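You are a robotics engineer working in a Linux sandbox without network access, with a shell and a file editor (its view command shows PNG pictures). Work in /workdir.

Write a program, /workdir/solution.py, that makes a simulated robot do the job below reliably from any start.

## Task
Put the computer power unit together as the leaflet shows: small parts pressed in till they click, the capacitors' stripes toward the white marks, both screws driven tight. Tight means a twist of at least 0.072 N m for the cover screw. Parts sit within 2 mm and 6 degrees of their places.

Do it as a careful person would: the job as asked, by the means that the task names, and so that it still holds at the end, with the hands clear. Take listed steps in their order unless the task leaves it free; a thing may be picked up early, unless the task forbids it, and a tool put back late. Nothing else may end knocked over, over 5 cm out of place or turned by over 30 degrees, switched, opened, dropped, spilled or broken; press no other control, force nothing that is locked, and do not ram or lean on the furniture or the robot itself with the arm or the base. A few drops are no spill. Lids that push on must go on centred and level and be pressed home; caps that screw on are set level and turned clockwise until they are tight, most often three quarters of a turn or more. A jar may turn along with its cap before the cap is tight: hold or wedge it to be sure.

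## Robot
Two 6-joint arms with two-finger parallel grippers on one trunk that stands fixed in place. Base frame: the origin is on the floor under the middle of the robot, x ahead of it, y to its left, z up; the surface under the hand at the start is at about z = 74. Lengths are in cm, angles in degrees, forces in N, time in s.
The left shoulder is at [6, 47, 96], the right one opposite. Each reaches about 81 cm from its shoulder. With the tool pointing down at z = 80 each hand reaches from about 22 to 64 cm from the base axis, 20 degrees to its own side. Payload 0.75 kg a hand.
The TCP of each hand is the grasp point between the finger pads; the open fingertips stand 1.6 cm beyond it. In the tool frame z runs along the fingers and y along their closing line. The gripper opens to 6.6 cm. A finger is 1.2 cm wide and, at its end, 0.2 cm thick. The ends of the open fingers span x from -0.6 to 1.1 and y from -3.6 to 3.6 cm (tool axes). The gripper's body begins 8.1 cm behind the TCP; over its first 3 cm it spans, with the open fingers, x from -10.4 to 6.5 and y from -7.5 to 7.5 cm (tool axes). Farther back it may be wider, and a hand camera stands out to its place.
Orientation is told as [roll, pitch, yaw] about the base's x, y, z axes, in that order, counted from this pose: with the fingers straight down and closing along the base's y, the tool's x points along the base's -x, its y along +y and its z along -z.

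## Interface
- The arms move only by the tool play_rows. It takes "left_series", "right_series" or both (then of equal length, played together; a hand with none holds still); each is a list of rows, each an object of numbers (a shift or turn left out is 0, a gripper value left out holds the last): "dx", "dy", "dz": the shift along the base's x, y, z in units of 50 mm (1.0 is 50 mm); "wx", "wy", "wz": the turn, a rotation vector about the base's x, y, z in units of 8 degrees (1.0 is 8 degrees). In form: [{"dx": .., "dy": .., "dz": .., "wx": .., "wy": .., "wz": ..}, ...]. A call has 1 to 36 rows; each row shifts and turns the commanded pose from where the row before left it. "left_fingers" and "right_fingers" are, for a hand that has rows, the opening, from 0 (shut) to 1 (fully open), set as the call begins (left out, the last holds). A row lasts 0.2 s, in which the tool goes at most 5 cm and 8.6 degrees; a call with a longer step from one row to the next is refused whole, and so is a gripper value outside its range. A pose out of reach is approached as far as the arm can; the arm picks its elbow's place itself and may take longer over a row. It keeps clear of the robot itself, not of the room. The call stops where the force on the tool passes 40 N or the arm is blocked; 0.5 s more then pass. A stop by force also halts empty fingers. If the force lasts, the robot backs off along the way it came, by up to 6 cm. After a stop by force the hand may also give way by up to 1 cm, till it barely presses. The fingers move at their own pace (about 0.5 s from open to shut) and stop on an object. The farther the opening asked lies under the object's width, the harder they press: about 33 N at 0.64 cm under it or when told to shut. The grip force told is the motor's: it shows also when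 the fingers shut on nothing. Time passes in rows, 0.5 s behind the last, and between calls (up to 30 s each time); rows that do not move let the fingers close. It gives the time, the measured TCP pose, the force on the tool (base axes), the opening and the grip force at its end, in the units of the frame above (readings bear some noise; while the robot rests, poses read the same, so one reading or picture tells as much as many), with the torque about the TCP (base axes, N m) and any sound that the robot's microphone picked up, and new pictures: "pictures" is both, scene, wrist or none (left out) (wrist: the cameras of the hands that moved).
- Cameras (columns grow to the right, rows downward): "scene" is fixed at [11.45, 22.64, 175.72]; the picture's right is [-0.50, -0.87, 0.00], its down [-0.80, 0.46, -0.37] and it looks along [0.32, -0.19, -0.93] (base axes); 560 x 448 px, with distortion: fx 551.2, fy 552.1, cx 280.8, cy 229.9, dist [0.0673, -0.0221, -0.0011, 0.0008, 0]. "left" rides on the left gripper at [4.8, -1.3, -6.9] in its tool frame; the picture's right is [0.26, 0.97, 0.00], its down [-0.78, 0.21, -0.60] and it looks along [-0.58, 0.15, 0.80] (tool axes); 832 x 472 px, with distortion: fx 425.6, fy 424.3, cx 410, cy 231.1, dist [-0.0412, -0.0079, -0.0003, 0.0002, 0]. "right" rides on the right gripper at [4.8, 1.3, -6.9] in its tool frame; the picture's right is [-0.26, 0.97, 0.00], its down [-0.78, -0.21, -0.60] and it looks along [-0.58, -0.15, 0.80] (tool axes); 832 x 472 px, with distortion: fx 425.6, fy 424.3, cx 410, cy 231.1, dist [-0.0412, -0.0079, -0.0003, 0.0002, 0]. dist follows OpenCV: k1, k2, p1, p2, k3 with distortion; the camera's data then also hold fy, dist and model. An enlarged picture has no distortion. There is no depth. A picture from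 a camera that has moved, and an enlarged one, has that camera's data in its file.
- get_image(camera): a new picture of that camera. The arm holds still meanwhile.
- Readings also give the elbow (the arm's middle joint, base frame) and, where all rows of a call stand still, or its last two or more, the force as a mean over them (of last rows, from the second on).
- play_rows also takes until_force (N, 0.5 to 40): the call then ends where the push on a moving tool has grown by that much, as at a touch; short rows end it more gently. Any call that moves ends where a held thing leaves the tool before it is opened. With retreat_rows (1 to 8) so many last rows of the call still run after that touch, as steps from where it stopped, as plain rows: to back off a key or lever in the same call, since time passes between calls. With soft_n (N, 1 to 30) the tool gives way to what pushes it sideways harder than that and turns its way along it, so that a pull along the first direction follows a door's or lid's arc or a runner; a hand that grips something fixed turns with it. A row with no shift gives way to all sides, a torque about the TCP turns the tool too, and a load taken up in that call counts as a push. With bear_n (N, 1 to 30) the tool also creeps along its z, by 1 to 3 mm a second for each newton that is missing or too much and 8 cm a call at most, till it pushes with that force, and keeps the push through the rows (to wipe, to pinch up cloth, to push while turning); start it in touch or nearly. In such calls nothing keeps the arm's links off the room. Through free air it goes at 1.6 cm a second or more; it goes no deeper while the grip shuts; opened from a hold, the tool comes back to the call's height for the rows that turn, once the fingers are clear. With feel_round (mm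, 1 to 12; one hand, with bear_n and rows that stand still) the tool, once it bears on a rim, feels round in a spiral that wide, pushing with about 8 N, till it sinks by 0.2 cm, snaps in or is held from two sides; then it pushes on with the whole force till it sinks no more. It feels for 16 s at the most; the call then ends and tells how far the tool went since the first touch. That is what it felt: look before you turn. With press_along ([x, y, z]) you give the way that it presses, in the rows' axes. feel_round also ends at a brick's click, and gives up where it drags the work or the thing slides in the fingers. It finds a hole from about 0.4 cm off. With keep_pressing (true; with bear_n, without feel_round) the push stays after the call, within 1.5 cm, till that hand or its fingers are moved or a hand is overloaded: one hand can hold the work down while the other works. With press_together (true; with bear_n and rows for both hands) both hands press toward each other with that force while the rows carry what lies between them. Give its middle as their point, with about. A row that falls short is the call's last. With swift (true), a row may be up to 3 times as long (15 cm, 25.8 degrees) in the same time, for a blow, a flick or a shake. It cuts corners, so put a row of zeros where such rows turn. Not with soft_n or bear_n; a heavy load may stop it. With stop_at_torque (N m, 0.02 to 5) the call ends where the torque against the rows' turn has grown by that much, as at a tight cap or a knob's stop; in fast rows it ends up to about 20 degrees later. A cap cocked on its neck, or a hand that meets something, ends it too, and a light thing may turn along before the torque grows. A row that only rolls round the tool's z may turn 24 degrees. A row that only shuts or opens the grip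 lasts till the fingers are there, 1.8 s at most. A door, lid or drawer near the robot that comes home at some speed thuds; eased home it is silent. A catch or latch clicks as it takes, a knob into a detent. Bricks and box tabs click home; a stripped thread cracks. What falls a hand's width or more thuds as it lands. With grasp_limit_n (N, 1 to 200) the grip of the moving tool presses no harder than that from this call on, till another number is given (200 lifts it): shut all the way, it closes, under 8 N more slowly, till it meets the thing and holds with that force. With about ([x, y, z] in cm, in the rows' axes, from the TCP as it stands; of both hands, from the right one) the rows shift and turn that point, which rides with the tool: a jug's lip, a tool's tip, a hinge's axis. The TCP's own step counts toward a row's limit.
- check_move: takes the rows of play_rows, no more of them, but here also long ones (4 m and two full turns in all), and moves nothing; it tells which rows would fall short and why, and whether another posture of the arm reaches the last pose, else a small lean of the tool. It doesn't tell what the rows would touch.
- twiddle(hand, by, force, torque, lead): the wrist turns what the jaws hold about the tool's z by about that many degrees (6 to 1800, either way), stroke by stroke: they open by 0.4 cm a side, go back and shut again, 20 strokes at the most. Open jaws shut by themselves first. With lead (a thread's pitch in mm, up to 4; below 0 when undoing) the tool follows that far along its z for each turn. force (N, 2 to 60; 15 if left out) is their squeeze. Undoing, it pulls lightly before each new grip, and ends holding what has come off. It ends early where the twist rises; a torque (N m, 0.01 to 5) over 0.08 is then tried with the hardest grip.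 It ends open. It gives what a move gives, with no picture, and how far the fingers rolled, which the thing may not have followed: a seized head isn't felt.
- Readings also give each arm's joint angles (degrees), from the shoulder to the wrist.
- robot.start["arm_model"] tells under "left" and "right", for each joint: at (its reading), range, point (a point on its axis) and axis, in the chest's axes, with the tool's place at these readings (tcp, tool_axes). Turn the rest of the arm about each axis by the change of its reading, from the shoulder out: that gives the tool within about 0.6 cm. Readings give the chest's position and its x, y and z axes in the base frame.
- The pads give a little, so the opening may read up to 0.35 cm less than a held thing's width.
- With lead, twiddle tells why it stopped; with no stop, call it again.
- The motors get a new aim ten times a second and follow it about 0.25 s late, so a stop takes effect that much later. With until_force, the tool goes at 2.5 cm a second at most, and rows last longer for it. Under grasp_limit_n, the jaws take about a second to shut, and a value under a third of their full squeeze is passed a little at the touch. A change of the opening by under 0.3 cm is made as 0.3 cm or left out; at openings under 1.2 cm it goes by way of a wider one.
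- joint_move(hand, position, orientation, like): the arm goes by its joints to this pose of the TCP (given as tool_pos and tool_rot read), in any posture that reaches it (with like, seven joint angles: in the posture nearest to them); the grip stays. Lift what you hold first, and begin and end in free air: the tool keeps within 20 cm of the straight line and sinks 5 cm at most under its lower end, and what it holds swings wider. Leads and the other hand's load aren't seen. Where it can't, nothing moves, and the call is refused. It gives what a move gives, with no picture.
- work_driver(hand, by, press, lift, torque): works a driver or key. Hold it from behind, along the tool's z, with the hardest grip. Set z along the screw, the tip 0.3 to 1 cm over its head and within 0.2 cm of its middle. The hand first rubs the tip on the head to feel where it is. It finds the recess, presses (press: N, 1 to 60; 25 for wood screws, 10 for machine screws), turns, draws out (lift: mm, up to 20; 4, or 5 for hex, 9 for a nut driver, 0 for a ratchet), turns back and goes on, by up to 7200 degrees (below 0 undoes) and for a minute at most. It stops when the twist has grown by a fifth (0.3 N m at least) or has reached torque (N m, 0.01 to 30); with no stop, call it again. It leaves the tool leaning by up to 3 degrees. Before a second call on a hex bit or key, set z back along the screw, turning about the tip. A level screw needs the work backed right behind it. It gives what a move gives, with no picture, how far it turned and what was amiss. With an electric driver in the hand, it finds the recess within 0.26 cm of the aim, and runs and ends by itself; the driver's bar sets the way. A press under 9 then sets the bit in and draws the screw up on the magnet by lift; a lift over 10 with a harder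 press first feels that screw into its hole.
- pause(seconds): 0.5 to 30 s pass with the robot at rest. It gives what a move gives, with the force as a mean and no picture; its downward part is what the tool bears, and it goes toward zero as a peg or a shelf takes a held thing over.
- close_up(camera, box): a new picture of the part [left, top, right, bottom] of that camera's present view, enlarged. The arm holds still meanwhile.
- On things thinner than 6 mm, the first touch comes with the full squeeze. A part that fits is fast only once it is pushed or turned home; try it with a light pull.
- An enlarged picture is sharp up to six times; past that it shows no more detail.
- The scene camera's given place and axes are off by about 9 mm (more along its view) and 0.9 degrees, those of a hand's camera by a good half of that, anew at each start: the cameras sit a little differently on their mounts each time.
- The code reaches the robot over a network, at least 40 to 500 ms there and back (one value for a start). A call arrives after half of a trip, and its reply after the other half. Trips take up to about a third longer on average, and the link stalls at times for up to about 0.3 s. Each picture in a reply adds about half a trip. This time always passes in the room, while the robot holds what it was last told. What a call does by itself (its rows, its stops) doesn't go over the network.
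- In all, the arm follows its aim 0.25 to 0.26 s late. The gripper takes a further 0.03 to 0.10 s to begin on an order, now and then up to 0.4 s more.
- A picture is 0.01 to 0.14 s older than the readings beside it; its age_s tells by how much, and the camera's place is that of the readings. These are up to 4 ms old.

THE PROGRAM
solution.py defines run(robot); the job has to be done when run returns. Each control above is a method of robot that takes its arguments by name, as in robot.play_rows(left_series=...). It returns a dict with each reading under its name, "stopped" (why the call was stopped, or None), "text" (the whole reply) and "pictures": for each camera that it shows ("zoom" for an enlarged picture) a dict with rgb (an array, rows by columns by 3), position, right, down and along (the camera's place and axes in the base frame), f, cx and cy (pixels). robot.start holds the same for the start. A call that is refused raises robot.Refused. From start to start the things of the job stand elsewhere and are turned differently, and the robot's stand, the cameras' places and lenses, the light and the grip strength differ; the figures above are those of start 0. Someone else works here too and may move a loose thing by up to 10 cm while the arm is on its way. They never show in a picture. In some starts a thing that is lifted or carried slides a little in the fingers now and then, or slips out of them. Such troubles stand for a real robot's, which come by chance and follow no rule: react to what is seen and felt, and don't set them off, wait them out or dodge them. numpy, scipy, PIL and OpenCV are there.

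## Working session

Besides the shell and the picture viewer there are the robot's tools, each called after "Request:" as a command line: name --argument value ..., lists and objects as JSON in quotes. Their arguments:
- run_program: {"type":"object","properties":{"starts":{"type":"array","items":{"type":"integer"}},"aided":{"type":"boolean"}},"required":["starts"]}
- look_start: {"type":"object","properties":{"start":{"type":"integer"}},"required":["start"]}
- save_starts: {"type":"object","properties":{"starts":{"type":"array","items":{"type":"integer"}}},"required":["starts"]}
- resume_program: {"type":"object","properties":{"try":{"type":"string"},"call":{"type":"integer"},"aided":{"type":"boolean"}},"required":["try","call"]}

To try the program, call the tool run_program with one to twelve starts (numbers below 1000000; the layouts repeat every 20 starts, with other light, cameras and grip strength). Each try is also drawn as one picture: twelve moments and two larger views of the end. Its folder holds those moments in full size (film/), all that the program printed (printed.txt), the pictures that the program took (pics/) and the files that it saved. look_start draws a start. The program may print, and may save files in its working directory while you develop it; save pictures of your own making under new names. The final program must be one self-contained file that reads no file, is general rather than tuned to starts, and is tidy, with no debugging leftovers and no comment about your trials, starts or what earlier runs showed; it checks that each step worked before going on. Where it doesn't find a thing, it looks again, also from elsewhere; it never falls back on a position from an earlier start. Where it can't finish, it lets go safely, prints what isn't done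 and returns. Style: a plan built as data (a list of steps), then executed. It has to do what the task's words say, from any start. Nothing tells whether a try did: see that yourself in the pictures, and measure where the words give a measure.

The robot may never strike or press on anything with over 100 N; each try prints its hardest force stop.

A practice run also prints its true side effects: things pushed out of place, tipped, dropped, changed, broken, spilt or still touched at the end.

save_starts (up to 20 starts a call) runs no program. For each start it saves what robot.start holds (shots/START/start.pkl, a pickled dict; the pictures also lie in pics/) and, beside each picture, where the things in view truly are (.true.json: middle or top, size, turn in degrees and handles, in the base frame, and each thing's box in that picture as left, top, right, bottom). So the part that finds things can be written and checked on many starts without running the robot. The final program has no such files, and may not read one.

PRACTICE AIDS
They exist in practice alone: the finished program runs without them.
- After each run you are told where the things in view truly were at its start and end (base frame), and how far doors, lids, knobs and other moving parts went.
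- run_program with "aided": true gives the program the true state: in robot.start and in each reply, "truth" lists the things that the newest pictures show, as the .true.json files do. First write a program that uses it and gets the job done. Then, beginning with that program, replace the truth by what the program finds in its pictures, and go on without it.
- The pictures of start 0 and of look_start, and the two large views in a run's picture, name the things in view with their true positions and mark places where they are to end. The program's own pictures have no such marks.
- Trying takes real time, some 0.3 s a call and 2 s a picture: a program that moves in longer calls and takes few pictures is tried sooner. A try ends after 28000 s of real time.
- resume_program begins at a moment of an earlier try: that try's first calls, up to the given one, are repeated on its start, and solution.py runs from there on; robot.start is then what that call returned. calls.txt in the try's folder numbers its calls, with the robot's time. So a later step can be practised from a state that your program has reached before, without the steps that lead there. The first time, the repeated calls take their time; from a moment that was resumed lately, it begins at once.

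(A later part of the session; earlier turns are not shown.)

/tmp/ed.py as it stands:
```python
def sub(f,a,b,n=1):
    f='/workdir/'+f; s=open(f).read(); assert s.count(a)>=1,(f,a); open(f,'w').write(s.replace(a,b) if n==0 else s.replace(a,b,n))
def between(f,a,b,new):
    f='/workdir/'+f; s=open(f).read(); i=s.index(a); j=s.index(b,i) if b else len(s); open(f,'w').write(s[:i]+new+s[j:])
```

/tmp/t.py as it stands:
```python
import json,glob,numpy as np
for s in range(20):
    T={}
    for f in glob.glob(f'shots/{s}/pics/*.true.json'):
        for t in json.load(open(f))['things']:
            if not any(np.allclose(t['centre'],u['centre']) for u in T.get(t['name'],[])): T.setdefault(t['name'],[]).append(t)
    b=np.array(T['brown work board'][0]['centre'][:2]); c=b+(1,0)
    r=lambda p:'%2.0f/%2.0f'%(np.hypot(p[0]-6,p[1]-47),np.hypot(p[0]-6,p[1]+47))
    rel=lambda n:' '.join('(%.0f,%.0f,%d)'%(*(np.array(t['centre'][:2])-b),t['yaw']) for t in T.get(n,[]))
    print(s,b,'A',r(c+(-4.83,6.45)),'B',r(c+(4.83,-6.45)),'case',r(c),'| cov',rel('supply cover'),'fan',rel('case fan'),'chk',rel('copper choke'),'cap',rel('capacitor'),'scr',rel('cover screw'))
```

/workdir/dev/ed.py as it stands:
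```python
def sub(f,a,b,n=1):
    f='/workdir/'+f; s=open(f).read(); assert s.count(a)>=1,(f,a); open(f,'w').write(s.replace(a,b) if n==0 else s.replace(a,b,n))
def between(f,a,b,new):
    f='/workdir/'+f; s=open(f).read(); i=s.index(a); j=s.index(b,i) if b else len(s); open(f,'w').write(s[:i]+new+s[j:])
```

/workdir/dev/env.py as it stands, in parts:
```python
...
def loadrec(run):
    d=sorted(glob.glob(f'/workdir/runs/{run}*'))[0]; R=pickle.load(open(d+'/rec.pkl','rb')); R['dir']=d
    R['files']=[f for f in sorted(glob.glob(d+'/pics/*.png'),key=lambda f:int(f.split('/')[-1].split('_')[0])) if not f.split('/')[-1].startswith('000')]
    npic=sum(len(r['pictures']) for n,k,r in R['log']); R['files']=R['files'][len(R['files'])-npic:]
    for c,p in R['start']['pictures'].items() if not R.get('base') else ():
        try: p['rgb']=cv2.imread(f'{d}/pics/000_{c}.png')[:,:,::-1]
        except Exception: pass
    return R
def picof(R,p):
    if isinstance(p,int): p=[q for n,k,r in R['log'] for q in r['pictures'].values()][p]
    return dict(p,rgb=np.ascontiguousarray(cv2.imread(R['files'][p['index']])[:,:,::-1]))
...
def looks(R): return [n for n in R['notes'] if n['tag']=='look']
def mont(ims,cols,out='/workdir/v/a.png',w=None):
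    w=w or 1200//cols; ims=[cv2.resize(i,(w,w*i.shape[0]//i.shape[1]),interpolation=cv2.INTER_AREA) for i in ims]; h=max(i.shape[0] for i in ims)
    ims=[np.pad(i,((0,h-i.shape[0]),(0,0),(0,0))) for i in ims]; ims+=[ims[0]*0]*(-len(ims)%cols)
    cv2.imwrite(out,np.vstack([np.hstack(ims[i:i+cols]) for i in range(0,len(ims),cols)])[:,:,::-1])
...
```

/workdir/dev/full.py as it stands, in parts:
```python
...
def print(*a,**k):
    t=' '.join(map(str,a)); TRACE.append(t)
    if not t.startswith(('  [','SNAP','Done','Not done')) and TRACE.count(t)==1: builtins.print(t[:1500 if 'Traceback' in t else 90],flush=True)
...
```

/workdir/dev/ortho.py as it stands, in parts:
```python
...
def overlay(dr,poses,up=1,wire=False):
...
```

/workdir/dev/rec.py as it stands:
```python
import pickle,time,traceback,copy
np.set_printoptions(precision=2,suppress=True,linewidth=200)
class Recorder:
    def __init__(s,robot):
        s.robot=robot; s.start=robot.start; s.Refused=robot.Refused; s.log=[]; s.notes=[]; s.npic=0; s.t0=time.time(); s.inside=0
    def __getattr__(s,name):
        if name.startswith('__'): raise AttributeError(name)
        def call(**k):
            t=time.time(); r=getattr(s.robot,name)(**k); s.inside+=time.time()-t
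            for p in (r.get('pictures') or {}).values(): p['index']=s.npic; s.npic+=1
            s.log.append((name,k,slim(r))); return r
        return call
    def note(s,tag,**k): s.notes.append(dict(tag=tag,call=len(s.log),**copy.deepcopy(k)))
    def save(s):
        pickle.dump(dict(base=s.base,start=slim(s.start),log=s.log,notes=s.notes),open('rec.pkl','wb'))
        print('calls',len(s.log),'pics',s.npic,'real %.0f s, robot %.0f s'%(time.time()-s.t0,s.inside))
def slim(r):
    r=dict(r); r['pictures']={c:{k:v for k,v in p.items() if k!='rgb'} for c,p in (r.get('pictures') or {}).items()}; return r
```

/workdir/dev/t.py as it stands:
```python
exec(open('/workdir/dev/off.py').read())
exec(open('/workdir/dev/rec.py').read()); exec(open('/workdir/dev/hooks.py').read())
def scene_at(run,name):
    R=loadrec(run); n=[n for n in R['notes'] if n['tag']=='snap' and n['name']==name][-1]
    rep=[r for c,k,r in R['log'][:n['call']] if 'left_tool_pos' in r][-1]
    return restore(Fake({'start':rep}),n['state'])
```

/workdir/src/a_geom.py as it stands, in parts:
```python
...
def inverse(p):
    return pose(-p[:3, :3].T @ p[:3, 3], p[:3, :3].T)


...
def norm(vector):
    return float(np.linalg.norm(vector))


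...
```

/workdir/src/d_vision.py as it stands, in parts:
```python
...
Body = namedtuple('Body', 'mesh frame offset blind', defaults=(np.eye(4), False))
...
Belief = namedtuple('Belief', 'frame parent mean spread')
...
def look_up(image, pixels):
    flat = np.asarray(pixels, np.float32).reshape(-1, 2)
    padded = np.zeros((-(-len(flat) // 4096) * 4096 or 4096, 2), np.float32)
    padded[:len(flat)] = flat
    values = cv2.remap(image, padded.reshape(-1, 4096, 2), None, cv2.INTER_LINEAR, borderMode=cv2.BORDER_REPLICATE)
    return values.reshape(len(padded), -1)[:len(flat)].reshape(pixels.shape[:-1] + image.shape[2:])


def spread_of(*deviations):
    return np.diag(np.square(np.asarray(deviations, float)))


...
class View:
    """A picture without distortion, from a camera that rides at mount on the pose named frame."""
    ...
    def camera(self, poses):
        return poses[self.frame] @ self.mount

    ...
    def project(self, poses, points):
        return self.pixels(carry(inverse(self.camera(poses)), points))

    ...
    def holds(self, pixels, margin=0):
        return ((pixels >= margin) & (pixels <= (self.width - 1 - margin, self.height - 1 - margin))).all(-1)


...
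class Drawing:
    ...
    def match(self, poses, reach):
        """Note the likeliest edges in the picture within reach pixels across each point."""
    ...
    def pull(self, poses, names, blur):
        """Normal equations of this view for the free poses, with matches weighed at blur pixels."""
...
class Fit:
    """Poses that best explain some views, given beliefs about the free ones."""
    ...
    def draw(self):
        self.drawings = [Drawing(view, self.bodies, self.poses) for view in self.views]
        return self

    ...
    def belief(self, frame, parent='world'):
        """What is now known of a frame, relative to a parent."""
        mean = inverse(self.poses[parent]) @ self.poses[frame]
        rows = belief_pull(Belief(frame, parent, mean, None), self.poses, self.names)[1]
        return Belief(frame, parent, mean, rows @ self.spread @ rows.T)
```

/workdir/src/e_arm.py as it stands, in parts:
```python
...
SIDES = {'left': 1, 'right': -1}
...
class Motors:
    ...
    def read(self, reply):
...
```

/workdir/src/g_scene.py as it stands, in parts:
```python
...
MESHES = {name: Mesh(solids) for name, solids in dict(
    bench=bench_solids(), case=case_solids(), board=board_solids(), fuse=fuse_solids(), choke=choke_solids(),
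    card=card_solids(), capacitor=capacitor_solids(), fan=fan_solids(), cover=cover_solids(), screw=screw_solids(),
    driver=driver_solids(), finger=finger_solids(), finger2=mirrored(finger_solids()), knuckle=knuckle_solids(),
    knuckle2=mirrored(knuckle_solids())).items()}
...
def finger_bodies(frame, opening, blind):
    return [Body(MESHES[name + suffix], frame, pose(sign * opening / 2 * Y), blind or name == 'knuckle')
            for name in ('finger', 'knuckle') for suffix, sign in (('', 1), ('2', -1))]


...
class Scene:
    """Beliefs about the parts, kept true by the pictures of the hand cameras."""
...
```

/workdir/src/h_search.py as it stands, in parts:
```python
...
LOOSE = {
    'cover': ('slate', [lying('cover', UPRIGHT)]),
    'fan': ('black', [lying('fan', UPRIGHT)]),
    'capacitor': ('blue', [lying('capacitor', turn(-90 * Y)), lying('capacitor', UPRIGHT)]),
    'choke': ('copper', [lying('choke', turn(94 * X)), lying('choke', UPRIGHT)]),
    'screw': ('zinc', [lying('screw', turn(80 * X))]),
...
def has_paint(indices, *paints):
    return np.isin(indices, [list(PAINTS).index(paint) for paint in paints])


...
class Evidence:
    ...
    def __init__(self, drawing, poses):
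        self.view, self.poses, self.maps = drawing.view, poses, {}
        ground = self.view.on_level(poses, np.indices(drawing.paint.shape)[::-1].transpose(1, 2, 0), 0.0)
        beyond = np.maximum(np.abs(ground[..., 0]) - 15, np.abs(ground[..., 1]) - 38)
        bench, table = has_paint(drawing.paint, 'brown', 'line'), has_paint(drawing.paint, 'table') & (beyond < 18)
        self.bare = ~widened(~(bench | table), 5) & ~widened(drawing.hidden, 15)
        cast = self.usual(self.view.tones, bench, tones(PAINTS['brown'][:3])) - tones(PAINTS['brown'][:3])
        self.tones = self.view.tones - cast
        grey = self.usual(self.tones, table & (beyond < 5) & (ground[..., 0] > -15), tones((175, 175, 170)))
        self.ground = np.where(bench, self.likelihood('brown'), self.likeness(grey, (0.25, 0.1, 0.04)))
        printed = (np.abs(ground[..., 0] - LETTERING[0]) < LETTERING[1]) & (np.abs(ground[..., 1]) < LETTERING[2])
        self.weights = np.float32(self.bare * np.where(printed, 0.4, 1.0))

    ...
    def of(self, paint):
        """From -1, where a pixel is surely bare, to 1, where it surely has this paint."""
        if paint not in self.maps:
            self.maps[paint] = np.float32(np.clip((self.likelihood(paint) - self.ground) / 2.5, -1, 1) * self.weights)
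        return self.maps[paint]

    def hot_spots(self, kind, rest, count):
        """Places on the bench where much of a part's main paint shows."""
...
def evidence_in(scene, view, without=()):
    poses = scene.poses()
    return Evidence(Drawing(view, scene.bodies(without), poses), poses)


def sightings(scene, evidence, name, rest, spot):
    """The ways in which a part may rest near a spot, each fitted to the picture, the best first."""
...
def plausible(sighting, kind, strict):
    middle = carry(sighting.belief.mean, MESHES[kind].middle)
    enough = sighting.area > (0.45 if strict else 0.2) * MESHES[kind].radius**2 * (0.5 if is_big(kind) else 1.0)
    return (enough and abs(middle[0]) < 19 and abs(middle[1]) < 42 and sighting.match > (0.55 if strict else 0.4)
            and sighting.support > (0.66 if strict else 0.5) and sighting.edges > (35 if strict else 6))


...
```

```bash
cd /workdir && export OMP_NUM_THREADS=1 OPENBLAS_NUM_THREADS=1 && cat >> dev/t.py <<'EOF'
class Frozen(Scene):
    def __init__(s,note):
        s.P=note['poses']; s.arms={k:None for k in SIDES}; s.hold=None
        s.beliefs={n:Belief(n,p,inverse(s.P[p])@s.P[n],spread_of(.1,.1,.1,2,2,2)) for n,p in note['parents'].items()}
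    def pose_of(s,n): return s.P[n] if n in SIDES else Scene.pose_of(s,n)
def view_of(R,note,k=0): return View(picof(R,note['pics'][k]),note['side'],note['mount'],finger_bodies(note['side'],note['gape'],True))
def crop(v,poses,p,r=3.0,size=200):
    px=v.project(poses,np.array([p],float))[0]; d=norm(v.camera(poses)[:3,3]-p); h=max(int(r*v.f/d),4)
    M=np.float32([[size/2/h,0,size/2-px[0]*size/2/h],[0,size/2/h,size/2-px[1]*size/2/h]]); return cv2.warpAffine(v.rgb,M,(size,size),flags=cv2.INTER_CUBIC)
EOF
cat > /tmp/a.py <<'EOF'
exec(open('/workdir/dev/t.py').read())
ims=[]
for run,spots in (('037_start1',[(-8.7,15.8),(14.5,5.7)]),('037_start14',[(-11.2,-7.0)]),('036_start16',[(-9.6,-8.5)])):
  R=loadrec(run+'/'[:0]) if 0 else None
  d=f'/workdir/runs/{run}'
  R=loadrec(run)
  assert R['dir']==d,R['dir']
  for sp in spots:
    p=np.array([*sp,0.3]); c=0
    for n in looks(R)[:40]:
        v=view_of(R,n); px=v.project(n['poses'],p[None]); 
        if not v.holds(px,20)[0] or v.zoom>1.1: continue
        S=Frozen(n); ev=evidence_in(S,v)
        if not look_up(np.float32(ev.bare),px)[0]>.5: continue
        rest=LOOSE['screw'][1][0]; hs=ev.hot_spots('screw',rest,4); s=sightings(S,ev,'screw 9',rest,p*(1,1,0))[0]
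        print(run,sp,n['pics'],'d %.0f'%norm(v.camera(n['poses'])[:3,3]-p),'hot',[round(norm(h[:2]-p[:2]),1) for h in hs],'match %.2f area %.2f sup %.2f edges %d'%s[:4],plausible(s,'screw',False))
        ims.append(crop(v,n['poses'],p)); c+=1
        if c==6: break
    ims+=[ims[-1]*0]*(6-c)
mont(ims,6)
EOF
rm -f v/a.png; python3 /tmp/a.py
```

```text
037_start1 (-8.7, 15.8) [3] d 45 hot [30.4, 26.6, 26.9, 29.8] match 0.88 area 0.97 sup 0.86 edges 25 True
037_start1 (-8.7, 15.8) [14] d 32 hot [25.3, 0.1, 25.9, 28.2] match 0.77 area 1.21 sup 0.68 edges 13 True
037_start1 (14.5, 5.7) [3] d 51 hot [36.9, 36.7, 37.9, 37.1] match 0.46 area 0.89 sup 0.78 edges 9 True
037_start1 (14.5, 5.7) [14] d 28 hot [0.3, 25.2, 0.8, 25.1] match 0.87 area 0.94 sup 0.66 edges 18 True
037_start14 (-11.2, -7.0) [3] d 51 hot [20.8, 51.4, 50.9, 50.4] match 0.76 area 1.14 sup 0.79 edges 9 True
037_start14 (-11.2, -7.0) [15] d 30 hot [14.8, 15.9, 17.0, 18.2] match 0.71 area 1.01 sup 0.73 edges 9 True
037_start14 (-11.2, -7.0) [22] d 27 hot [7.2, 7.9, 10.5, 11.6] match 0.86 area 0.92 sup 0.84 edges 37 True
037_start14 (-11.2, -7.0) [38] d 30 hot [20.2, 21.4, 4.9, 19.1] match 0.58 area 1.18 sup 0.64 edges 13 True
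037_start14 (-11.2, -7.0) [39] d 25 hot [5.8, 6.0, 6.4, 7.0] match 0.74 area 0.90 sup 0.82 edges 34 True
037_start14 (-11.2, -7.0) [40] d 30 hot [10.6, 11.5, 13.9, 7.1] match 0.76 area 1.01 sup 0.71 edges 10 True
036_start16 (-9.6, -8.5) [13] d 31 hot [17.7, 18.8, 19.9, 21.0] match 0.86 area 1.02 sup 0.81 edges 24 True
036_start16 (-9.6, -8.5) [17] d 48 hot [24.3, 23.6, 25.3, 22.9] match 0.81 area 1.09 sup 0.76 edges 17 True
036_start16 (-9.6, -8.5) [23] d 26 hot [18.6, 17.5, 16.5, 15.4] match 0.84 area 0.92 sup 0.80 edges 29 True
036_start16 (-9.6, -8.5) [26] d 29 hot [13.2, 14.5, 15.6, 12.2] match 0.90 area 1.08 sup 0.68 edges 13 True
```

View /workdir/v/a.png

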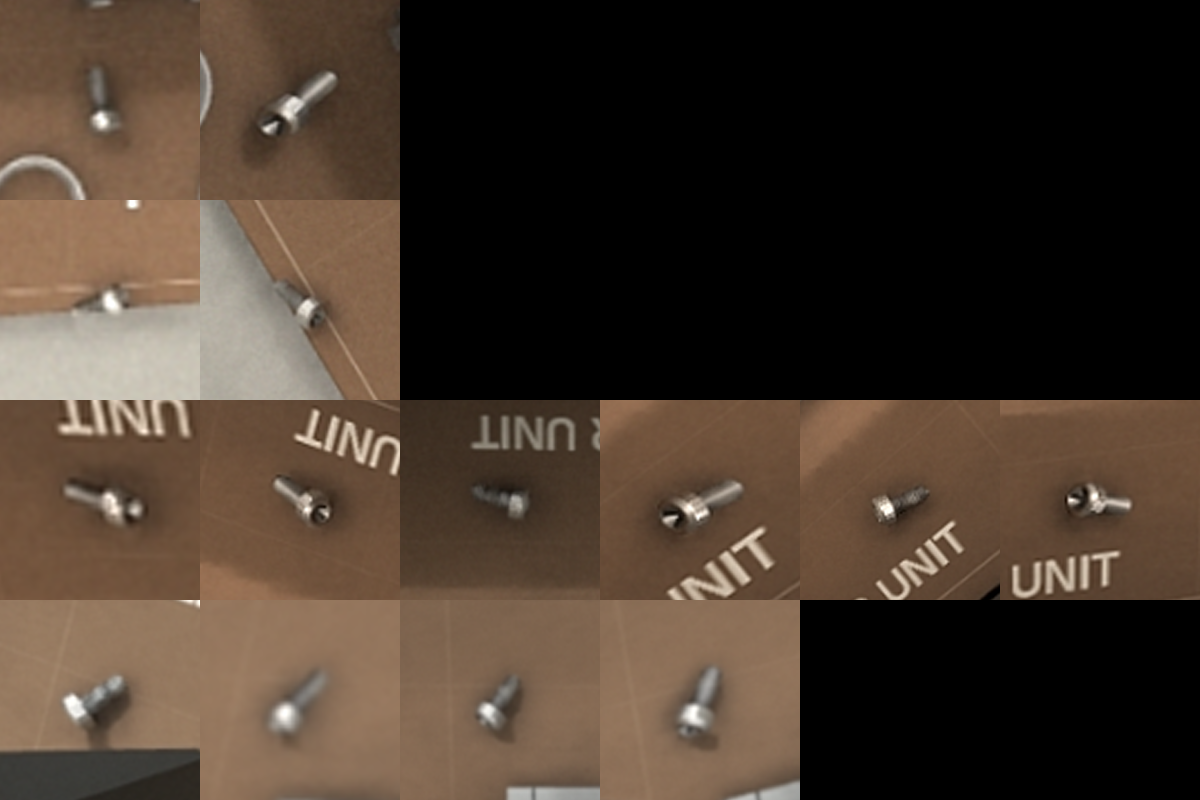

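```bash
cd /workdir && export OMP_NUM_THREADS=1 OPENBLAS_NUM_THREADS=1 && cat > /tmp/a.py <<'EOF'
exec(open('/workdir/dev/t.py').read())
ims=[]
for run,pics in (('037_start1',[14]),('037_start14',[22,39]),('036_start16',[23])):
  R=loadrec(run)
  for n in looks(R):
    if n['pics'][0] in pics:
        v=view_of(R,n); S=Frozen(n); ev=evidence_in(S,v); rest=LOOSE['screw'][1][0]; hs=ev.hot_spots('screw',rest,4); print(np.array(hs)[:,:2].round(1).tolist())
        im=v.rgb.copy()
        for p in v.project(n['poses'],np.array(hs)): cv2.circle(im,(int(p[0]),int(p[1])),14,(255,0,0),2)
        e=np.uint8(127+127*ev.of('zinc')); ims+=[im,np.dstack([e]*3)]
mont(ims,2,w=560)
EOF
rm -f v/a.png; python3 /tmp/a.py
```

```text
[[14.6, 6.0], [-8.6, 15.8], [14.8, 5.0], [15.2, 30.8]]
[[-17.0, -2.8], [-17.0, -1.6], [-17.0, 1.8], [-17.0, 3.0]]
[[-17.0, -6.6], [-17.0, -5.4], [-17.0, -4.2], [-17.0, -3.0]]
[[-17.0, -25.6], [-17.0, -24.4], [-17.0, -23.2], [-17.0, -22.0]]
```

View /workdir/v/a.png

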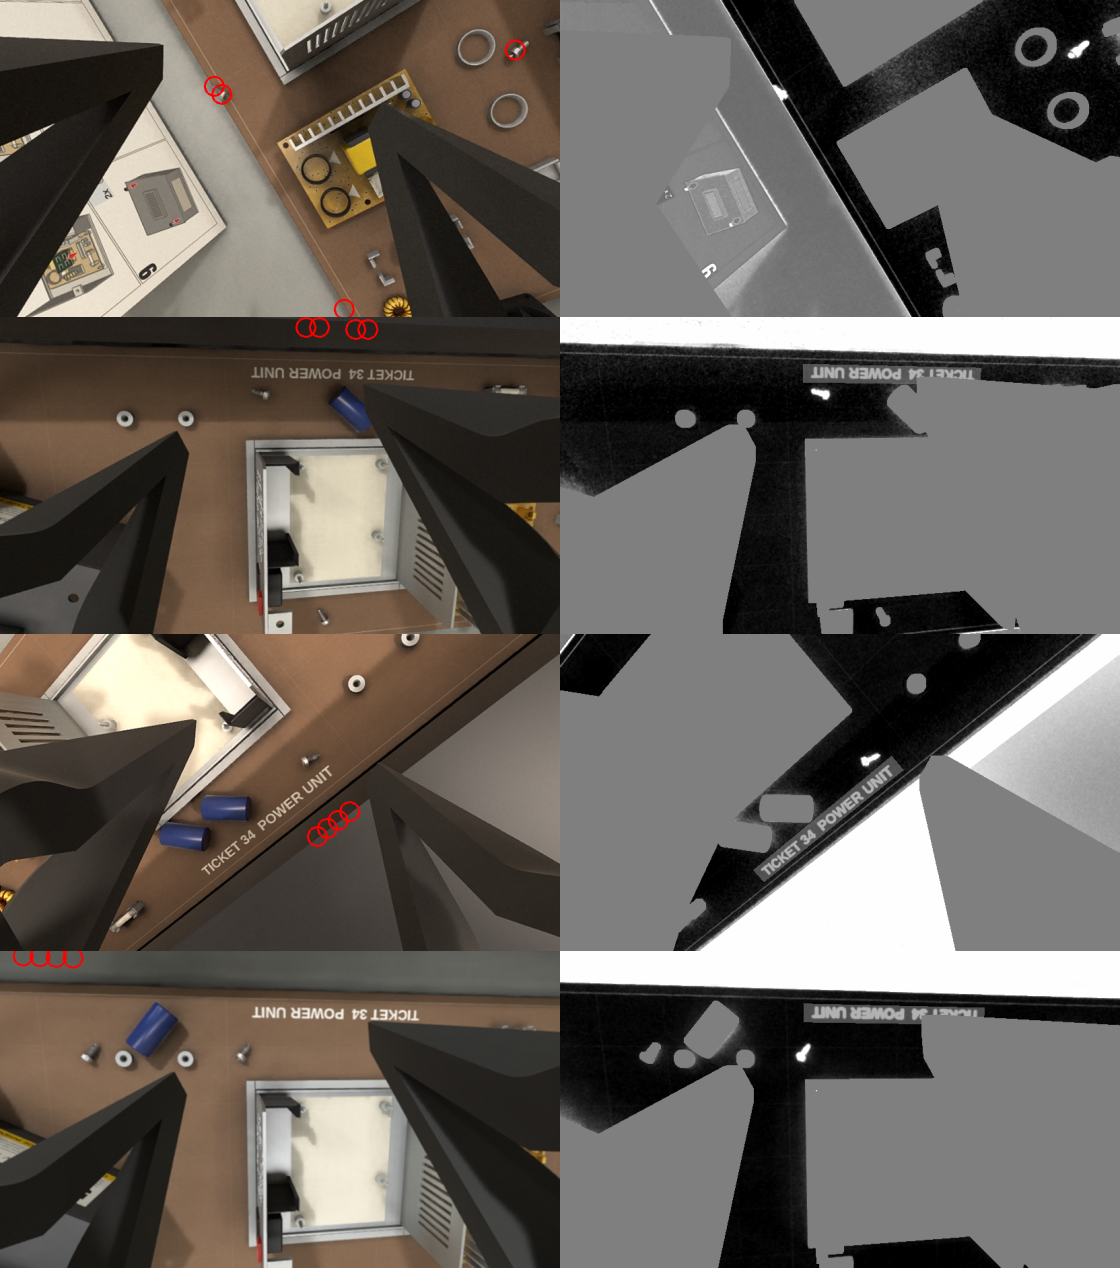

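```bash
cd /workdir && export OMP_NUM_THREADS=1 OPENBLAS_NUM_THREADS=1 && python3 - <<'EOF'
exec(open('/workdir/dev/ed.py').read())
f='src/h_search.py'
sub(f,"""has_paint(drawing.paint, 'table') & (beyond < 18)
""","""has_paint(drawing.paint, 'table') & (beyond < 18) & (ground[..., 0] > -15)
""")
sub(f,"table & (beyond < 5) & (ground[..., 0] > -15), tones","table & (beyond < 5), tones")
EOF
cat >> dev/t.py <<'EOF'
def all_pics(R): return [q for n,k,r in R['log'] for q in r['pictures'].values()]
def zooms_after(R,note):
    """enlarged pictures taken right after a look, from the same place"""
    out=[]; 
    for n,k,r in R['log'][note['call']:]:
        if n!='close_up': break
        out.append(View(picof(R,r['pictures']['zoom']),note['side'],note['mount'],finger_bodies(note['side'],note['gape'],True)))
    return out
EOF
cat > /tmp/a.py <<'EOF'
exec(open('/workdir/dev/t.py').read())
ims=[]
R=loadrec('037_start1')
for n in looks(R)[:80]:
    for v in zooms_after(R,n):
        for p in np.array([(-8.7,15.8,.3),(14.5,5.7,.3)]):
            if len(ims)<8 and v.holds(v.project(n['poses'],p[None]),60)[0]:
                S=Frozen(n); ev=evidence_in(S,v); rest=LOOSE['screw'][1][0]; ss=sightings(S,ev,'screw 9',rest,p*(1,1,0)); s=ss[0]
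                print(n['pics'],p,'zoom %.1f'%v.zoom,[np.array(s[:4]) for s in ss],plausible(s,'screw',True))
                f=Fit([v],[Body(MESHES['screw'],'screw 9')],{**n['poses'],'screw 9':s.belief.mean},[s.belief]).draw()
                d=f.drawings[0]; d.match(f.poses,4*v.zoom); d.pull(f.poses,f.names,0.8); v.rgb=overlay(d,f.poses)
                ims.append(crop(v,n['poses'],p,1.6,300))
mont(ims,4)
EOF
rm -f v/a.png; python3 /tmp/a.py
```

```text
[12] [-8.7 15.8  0.3] zoom 1.5 [array([0., 0., 0., 0.]), array([0., 0., 0., 0.])] False
[14] [-8.7 15.8  0.3] zoom 1.7 [array([ 0.77,  1.2 ,  0.81, 37.8 ]), array([ 0.39,  1.26,  0.58, 60.55])] True
[14] [14.5  5.7  0.3] zoom 1.9 [array([ 0.87,  0.95,  0.74, 40.95]), array([ 0.76,  0.92,  0.68, 74.55])] True
[25] [-8.7 15.8  0.3] zoom 1.5 [array([0., 0., 0., 0.]), array([0., 0., 0., 0.])] False
```

View /workdir/v/a.png

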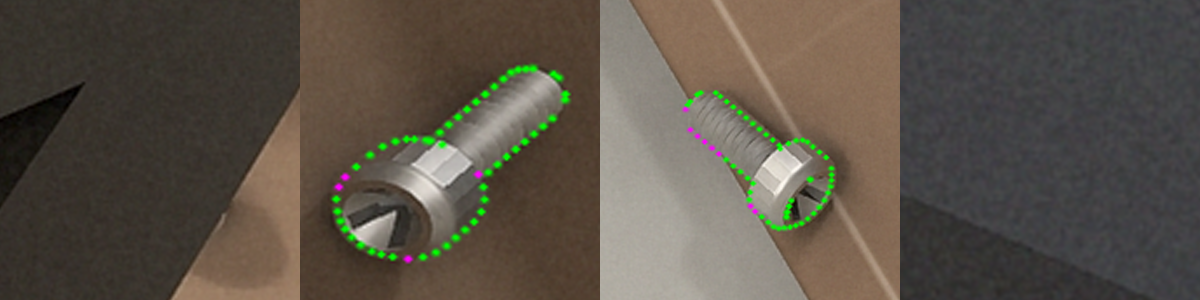

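```bash
cd /workdir && wc -l src/*.py && cat src/k_handling.py
```

```text
   131 src/a_geom.py
   108 src/b_mesh.py
   176 src/c_models.py
   359 src/d_vision.py
   182 src/e_arm.py
   152 src/f_terrain.py
   190 src/g_scene.py
   207 src/h_search.py
   171 src/i_grasp.py
   236 src/j_moving.py
   287 src/k_handling.py
   248 src/l_screws.py
    67 src/m_plan.py
  2514 total
# ---------------------------------------------------------------- handling

# A part rides on parent at one of the seats. Its foot goes in by way of the gates, which are shifts from the seat,
# and it is let go at the height drop. It is pressed with up to force, at its top if by the fingertips.
Fitting = namedtuple('Fitting', 'parent seats gates drop force top snaps')
CARD_HOLDER = Fitting('world', [HELD_READY['card'][0]], [(0, 0, 2.1)], 0.1, 0, None, False)
PROBES = [(0, 0, 0), (0, 0, 0), (0.1, 0, 0), (-0.1, 0, 0), (0, 0.1, 0), (0, -0.1, 0)]


class Hold:
    """A part in a hand, from taking it up to letting it go."""

    def __init__(self, scene, arm, name, grasp):
        self.scene, self.arm, self.name, self.grasp = scene, arm, name, grasp
        self.rest, self.pinch = scene.pose_of(name), carry(inverse(grasp.tool), grasp.point)

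    def in_hand(self):
        return self.scene.beliefs[self.name].mean

    def tool_for(self, place, shift=(0, 0, 0)):
        """The pose of the hand that brings the part to a place."""
        return shifted(place, shift) @ inverse(self.in_hand())

    def as_held(self):
        """The grasp as it has turned out."""
        return self.grasp._replace(tool=inverse(self.in_hand()), span=self.arm.gape())

    def grips(self):
        """Whether the fingers stand as far apart as they do round the part."""
        return max(self.grasp.width - 0.45, 0.08) < self.arm.opening < self.grasp.span + 0.25

    def doubt(self, in_hand, scale):
        """How far the part may have shifted between the fingers, and turned about where they pinch it."""
        to_origin = lever(in_hand[:3, 3] - self.pinch)
        return to_origin @ spread_of(*(scale * np.array([0.08, 0.03, 0.08, 0.7, 3.0, 0.7]))) @ to_origin.T

    def widest_opening(self, tool):
        """How far the fingers can open round the part without touching what stands next to it."""
        terrain, span = self.scene.terrain(self.arm), self.grasp.span
        for play in np.arange(0.65 + 0.15 * span, LEAST_PLAY, -0.1):
            outline = hand_outline(min(span + 2 * play, FULL_OPENING))
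            if terrain.clearance(tool[None], outline - np.outer(outline[:, 3] == 0, (0, 0, 0.16, 0)), 1)[0] > 0:
                return min(span + 2 * play, FULL_OPENING)
        return min(span + 2 * LEAST_PLAY, FULL_OPENING)

    def see(self, around=(), wide=False):
        """Look at the part together with what lies around its goal."""
        if not self.grips():
            raise Trouble(f'the {self.name} has slipped')
        self.scene.loosen(self.name, self.doubt(self.in_hand(), 0.7))
        self.scene.look(self.arm, np.vstack([self.scene.outline_of(self.name, 0.5), *around]), wide, self.name)

    def pick(self):
        """Take the part and lift it clear of its place."""
        scene, arm, name, grasp, pinch = self.scene, self.arm, self.name, self.grasp, self.pinch

        def goal(height):
            return shifted(scene.pose_of(name) @ grasp.tool, height * Z)

        opening = self.widest_opening(goal(0))
        travel(scene, arm, goal(3.5), opening)
        see_resting(scene, arm, name)
        glide(arm, goal(1.4))
        trim(arm, goal(1.1), pinch, 0.15, 0.45)
        see_resting(scene, arm, name, False)
        trim(arm, goal(-tip_error(arm, goal(0), pinch)[2]), pinch, 0.08)
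        trim(arm, goal(0), pinch, 0.1, 0.12)
        arm.set_opening(0.0, 5)
        if not self.grips():
            arm.set_opening(opening, 4)
            glide(arm, goal(3.5))
            raise Trouble(f'the fingers did not close on the {name}')
        before = inverse(arm.tool()) @ scene.pose_of(name)
        squared = 1.0 if arm.opening < grasp.width + 0.15 else 0.4
        rotation = turn(squared * np.degrees(np.cross(before[:3, :3] @ grasp.axis, Y))) @ before[:3, :3]
        in_hand = pose(carry(before, grasp.point) * (1, 0, 1) - rotation @ grasp.point, rotation)
        scene.beliefs[name] = Belief(name, arm.side, in_hand, self.doubt(in_hand, 1 + 4 * (grasp.span - grasp.width)))
        scene.hold = self
        if not glide(arm, shifted(arm.tool(), 3.0 * Z)):
            raise Trouble(f'the {name} does not come up')
        self.see()

    def let_go(self, parent):
        """Open the fingers where the part now rests, and raise them clear of it."""
        self.scene.put(self.name, parent, self.scene.pose_of(self.name), (0.1, 0.1, 0.1, 2, 2, 2))
        self.scene.hold = None
        self.arm.set_opening(self.widest_opening(self.arm.tool()), 4)
        glide(self.arm, shifted(self.arm.tool(), 3.0 * Z))

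    def set_down(self, place):
        """Rest the part on the bench."""
        scene, arm, name, pinch = self.scene, self.arm, self.name, self.pinch
        travel(scene, arm, self.tool_for(place, 2.0 * Z))
        self.see(wide=True)
        glide(arm, self.tool_for(place, 0.7 * Z))
        trim(arm, self.tool_for(place, 0.5 * Z), pinch, 0.3, 0.3)
        inch(arm, tip_error(arm, self.tool_for(place, -0.15 * Z), pinch) * (0, 0, 1, 1, 1, 1), pinch, True, 4, touching=True)
        self.let_go('world')
        scene.put(name, 'world', shifted(place, (scene.pose_of(name) - place)[:3, 3] * (1, 1, 0)), resting_doubt(kind_of(name)))
        see_resting(scene, arm, name)

    def has_slid(self, place):
        """Whether the part sits so askew in the fingers that the hand has no room to bring it to a place."""
        slide = gap(self.grasp.tool @ pose(self.pinch), self.as_held().tool @ pose(self.pinch))
        if norm(slide[:3]) < 0.25 and norm(slide[3:]) < 6:
            return False
        return np.isinf(grasp_costs(self.arm, self.scene.terrain(self.arm), place[None], [self.as_held()], 1.0)[0, 0])

    def insert(self, seat, fitting):
        """Take the part through its gates, lower it onto its seat, press it and let go."""
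        scene, arm, name = self.scene, self.arm, self.name

        def place():
            return scene.pose_of(fitting.parent) @ seat

        def goal(shift):
            return self.tool_for(place(), shift)

        def look(wide=False):
            self.see([scene.outline_of(name, 1.5, place())], wide)
            return self.in_hand()[:3, 3]

        gates, depth = np.array(fitting.gates), fitting.drop * Z
        travel(scene, arm, goal(gates[0] + 1.5 * Z))
        foot = look(True)
        for probe in PROBES:
            if self.has_slid(shifted(place(), depth)):
                raise Trouble(f'the {name} has slid in the fingers')
            for gate in gates + probe:
                glide(arm, goal(gate))
                trim(arm, goal(gate), foot, 0.15)
                foot = look()
                trim(arm, goal(gate), foot, 0.05, 0.25)
            if gate[2] - fitting.drop > 2:
                glide(arm, goal(depth + 0.9 * Z), 0.3)
                trim(arm, goal(depth + 0.7 * Z), foot, 0.1, 0.3)
            lower(arm, goal(depth + probe), foot, 6)
            foot = look()
            miss = gap(place(), scene.pose_of(name))
            if norm(miss[:2]) < 0.3 and miss[2] < min(gate[2] - 0.5, fitting.drop + 0.8):
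                break
            gates = gates[-1:]
        else:
            raise Trouble(f'the {name} does not go in')
        if not fitting.drop:
            press(arm, self.pinch, fitting.force)
        self.let_go(fitting.parent)
        if fitting.drop:
            scene.put(name, fitting.parent, place(), (0.1, 0.1, 0.3, 1, 1, 1))

    def put_aside(self):
        """Put the part on a free spot where it is easily taken again, or note that it has slipped out."""
        scene, arm, name = self.scene, self.arm, self.name
        arm.set_opening(0.0)
        if arm.opening < 0.08:
            scene.forget(name)
            scene.hold = None
            return
        self.grasp = self.as_held()._replace(width=arm.gape())
        if name == 'card' and is_upright(self.rest):
            self.insert(CARD_HOLDER.seats[0], CARD_HOLDER)
            return
        places = staging_places(kind_of(name), scene.terrain(arm), self.rest)
        costs = grasp_costs(arm, scene.terrain(arm), places, [self.grasp], 3.0)[:, 0]
        costs += 0.03 * np.linalg.norm(places[:, :3, 3] - arm.tool()[:3, 3], axis=1)
        best = np.argsort(costs)[:24]
        costs = costs[best] + np.minimum(handiness(scene, name, places[best]), 10)
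        if np.isinf(costs.min(initial=np.inf)):
            raise Trouble(f'there is no place to put the {name} down')
        self.set_down(places[best[np.argmin(costs)]])


def push_home(scene, name, spot, force):
    """Press on a spot of a part with shut fingertips; returns the arm that did."""
    arms, tools = list(scene.arms.values()), poses_with(FINGERTIP, carry(scene.pose_of(name), spot) + 0.3 * Z)
    leans = np.degrees(np.arccos(-tools[:, 2, 2]))
    costs = [stance_costs(arm, scene.terrain(arm), tools, 0.0, 3.0) + (leans / 25)**2 for arm in arms]
    side, best = np.unravel_index(np.argmin(costs), np.shape(costs))
    if np.isinf(costs[side][best]):
        raise Trouble(f'no fingertip reaches the top of the {name}')

    def goal(height):
        return poses_with(FINGERTIP, carry(scene.pose_of(name), spot) + height * Z)[best]

    arm = arms[side]
    travel(scene, arm, goal(2.0), 2.5)
    see_resting(scene, arm, name)
    arm.set_opening(0.0)
    glide(arm, goal(0.7))
    trim(arm, goal(0.5), FINGERTIP, 0.12, 0.3)
    lower(arm, goal(-0.1), FINGERTIP)
    press(arm, FINGERTIP, force)
    glide(arm, goal(3.0))
    arm.set_opening(3.0)
    return arm


def free_seats(scene, name, fitting):
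    """The seats that no other part of the kind has taken."""
    taken = [belief.mean for other, belief in scene.beliefs.items()
             if other != name and kind_of(other) == kind_of(name) and belief.parent == fitting.parent]
    return np.array([seat for seat in fitting.seats if all(norm((seat - place)[:2, 3]) > 1 for place in taken)])


def sits_right(scene, arm, name, fitting):
    """Whether a hand that is over a part sees it in one of its seats."""
    scene.loosen(name, NUDGED)
    seen = scene.look(arm, scene.outline_of(name, 2.0), True, name).support(name)[0] > 0.4
    misses = [gap(seat, scene.beliefs[name].mean) for seat in fitting.seats]
    return seen and any(norm(miss[:2]) < 0.2 and miss[2] < 0.35 and norm(miss[3:5]) < 5 and abs(miss[5]) < 8 for miss in misses)


def clicks_heard(scene):
    return sum(arm.clicks for arm in scene.arms.values())


def persist(scene, attempt, *arguments):
    """Repeat an attempt till it tells that it is done; after a setback, empty the hand and start over."""
    setback = 'it takes too many moves'
    for count in range(16):
        try:
            if scene.hold and count:
                scene.hold.put_aside()
            if attempt(scene, *arguments):
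                return
        except Trouble as trouble:
            setback = str(trouble)
            print(f'Setback: {setback}.')
    raise Trouble(setback)


def hands_empty(scene):
    return scene.hold is None


def take_up(scene, name, move):
    hold = Hold(scene, move.arm, name, move.grasp)
    with shunning(move.arm, hold.rest @ move.grasp.tool):
        hold.pick()
    return hold


@contextlib.contextmanager
def shunning(arm, tool):
    """If what is done here goes wrong, other poses of the hand are preferred from now on."""
    try:
        yield
    except Trouble:
        arm.failed_poses.append(tool)
        raise


def free_up(scene, name):
    """Move a part that would be hard to take once the unit is shut; tells whether it lies well."""
    if name not in scene.beliefs:
        find(scene, name)
    if handiness(scene, name, [scene.pose_of(name)])[0] < CRAMPED:
        return True
    find(scene, name)
    take_up(scene, name, plan_fetch(scene, name))
    return False


def install(scene, name, fitting):
    """Move a part to its seat, or to the bench where one grasp cannot do it; tells whether it is seated."""
    find(scene, name)
    if kind_of(name) in ('fan', 'capacitor'):
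        examine(scene, name)
    goals = pose(fitting.drop * Z) @ scene.pose_of(fitting.parent) @ free_seats(scene, name, fitting)
    move = plan_move(scene, name, goals, fitting.gates[0][2] + 1.5 - fitting.drop)
    if move is None:
        take_up(scene, name, plan_fetch(scene, name))
        return False
    seat = inverse(scene.pose_of(fitting.parent)) @ shifted(move.target, -fitting.drop * Z)
    hold, clicks = take_up(scene, name, move), clicks_heard(scene)
    with shunning(move.arm, move.target @ move.grasp.tool):
        if not move.final:
            hold.set_down(move.target)
            return False
        hold.insert(seat, fitting)
    arm = push_home(scene, name, fitting.top, fitting.force) if fitting.top and clicks_heard(scene) == clicks else move.arm
    clicked = clicks_heard(scene) > clicks
    if not sits_right(scene, arm, name, fitting) and not clicked:
        raise Trouble(f'the {name} does not sit right')
    if fitting.snaps and not clicked:
        scene.doubts.append(f'the {name} sits in its place, but no click was heard')
    return True
```

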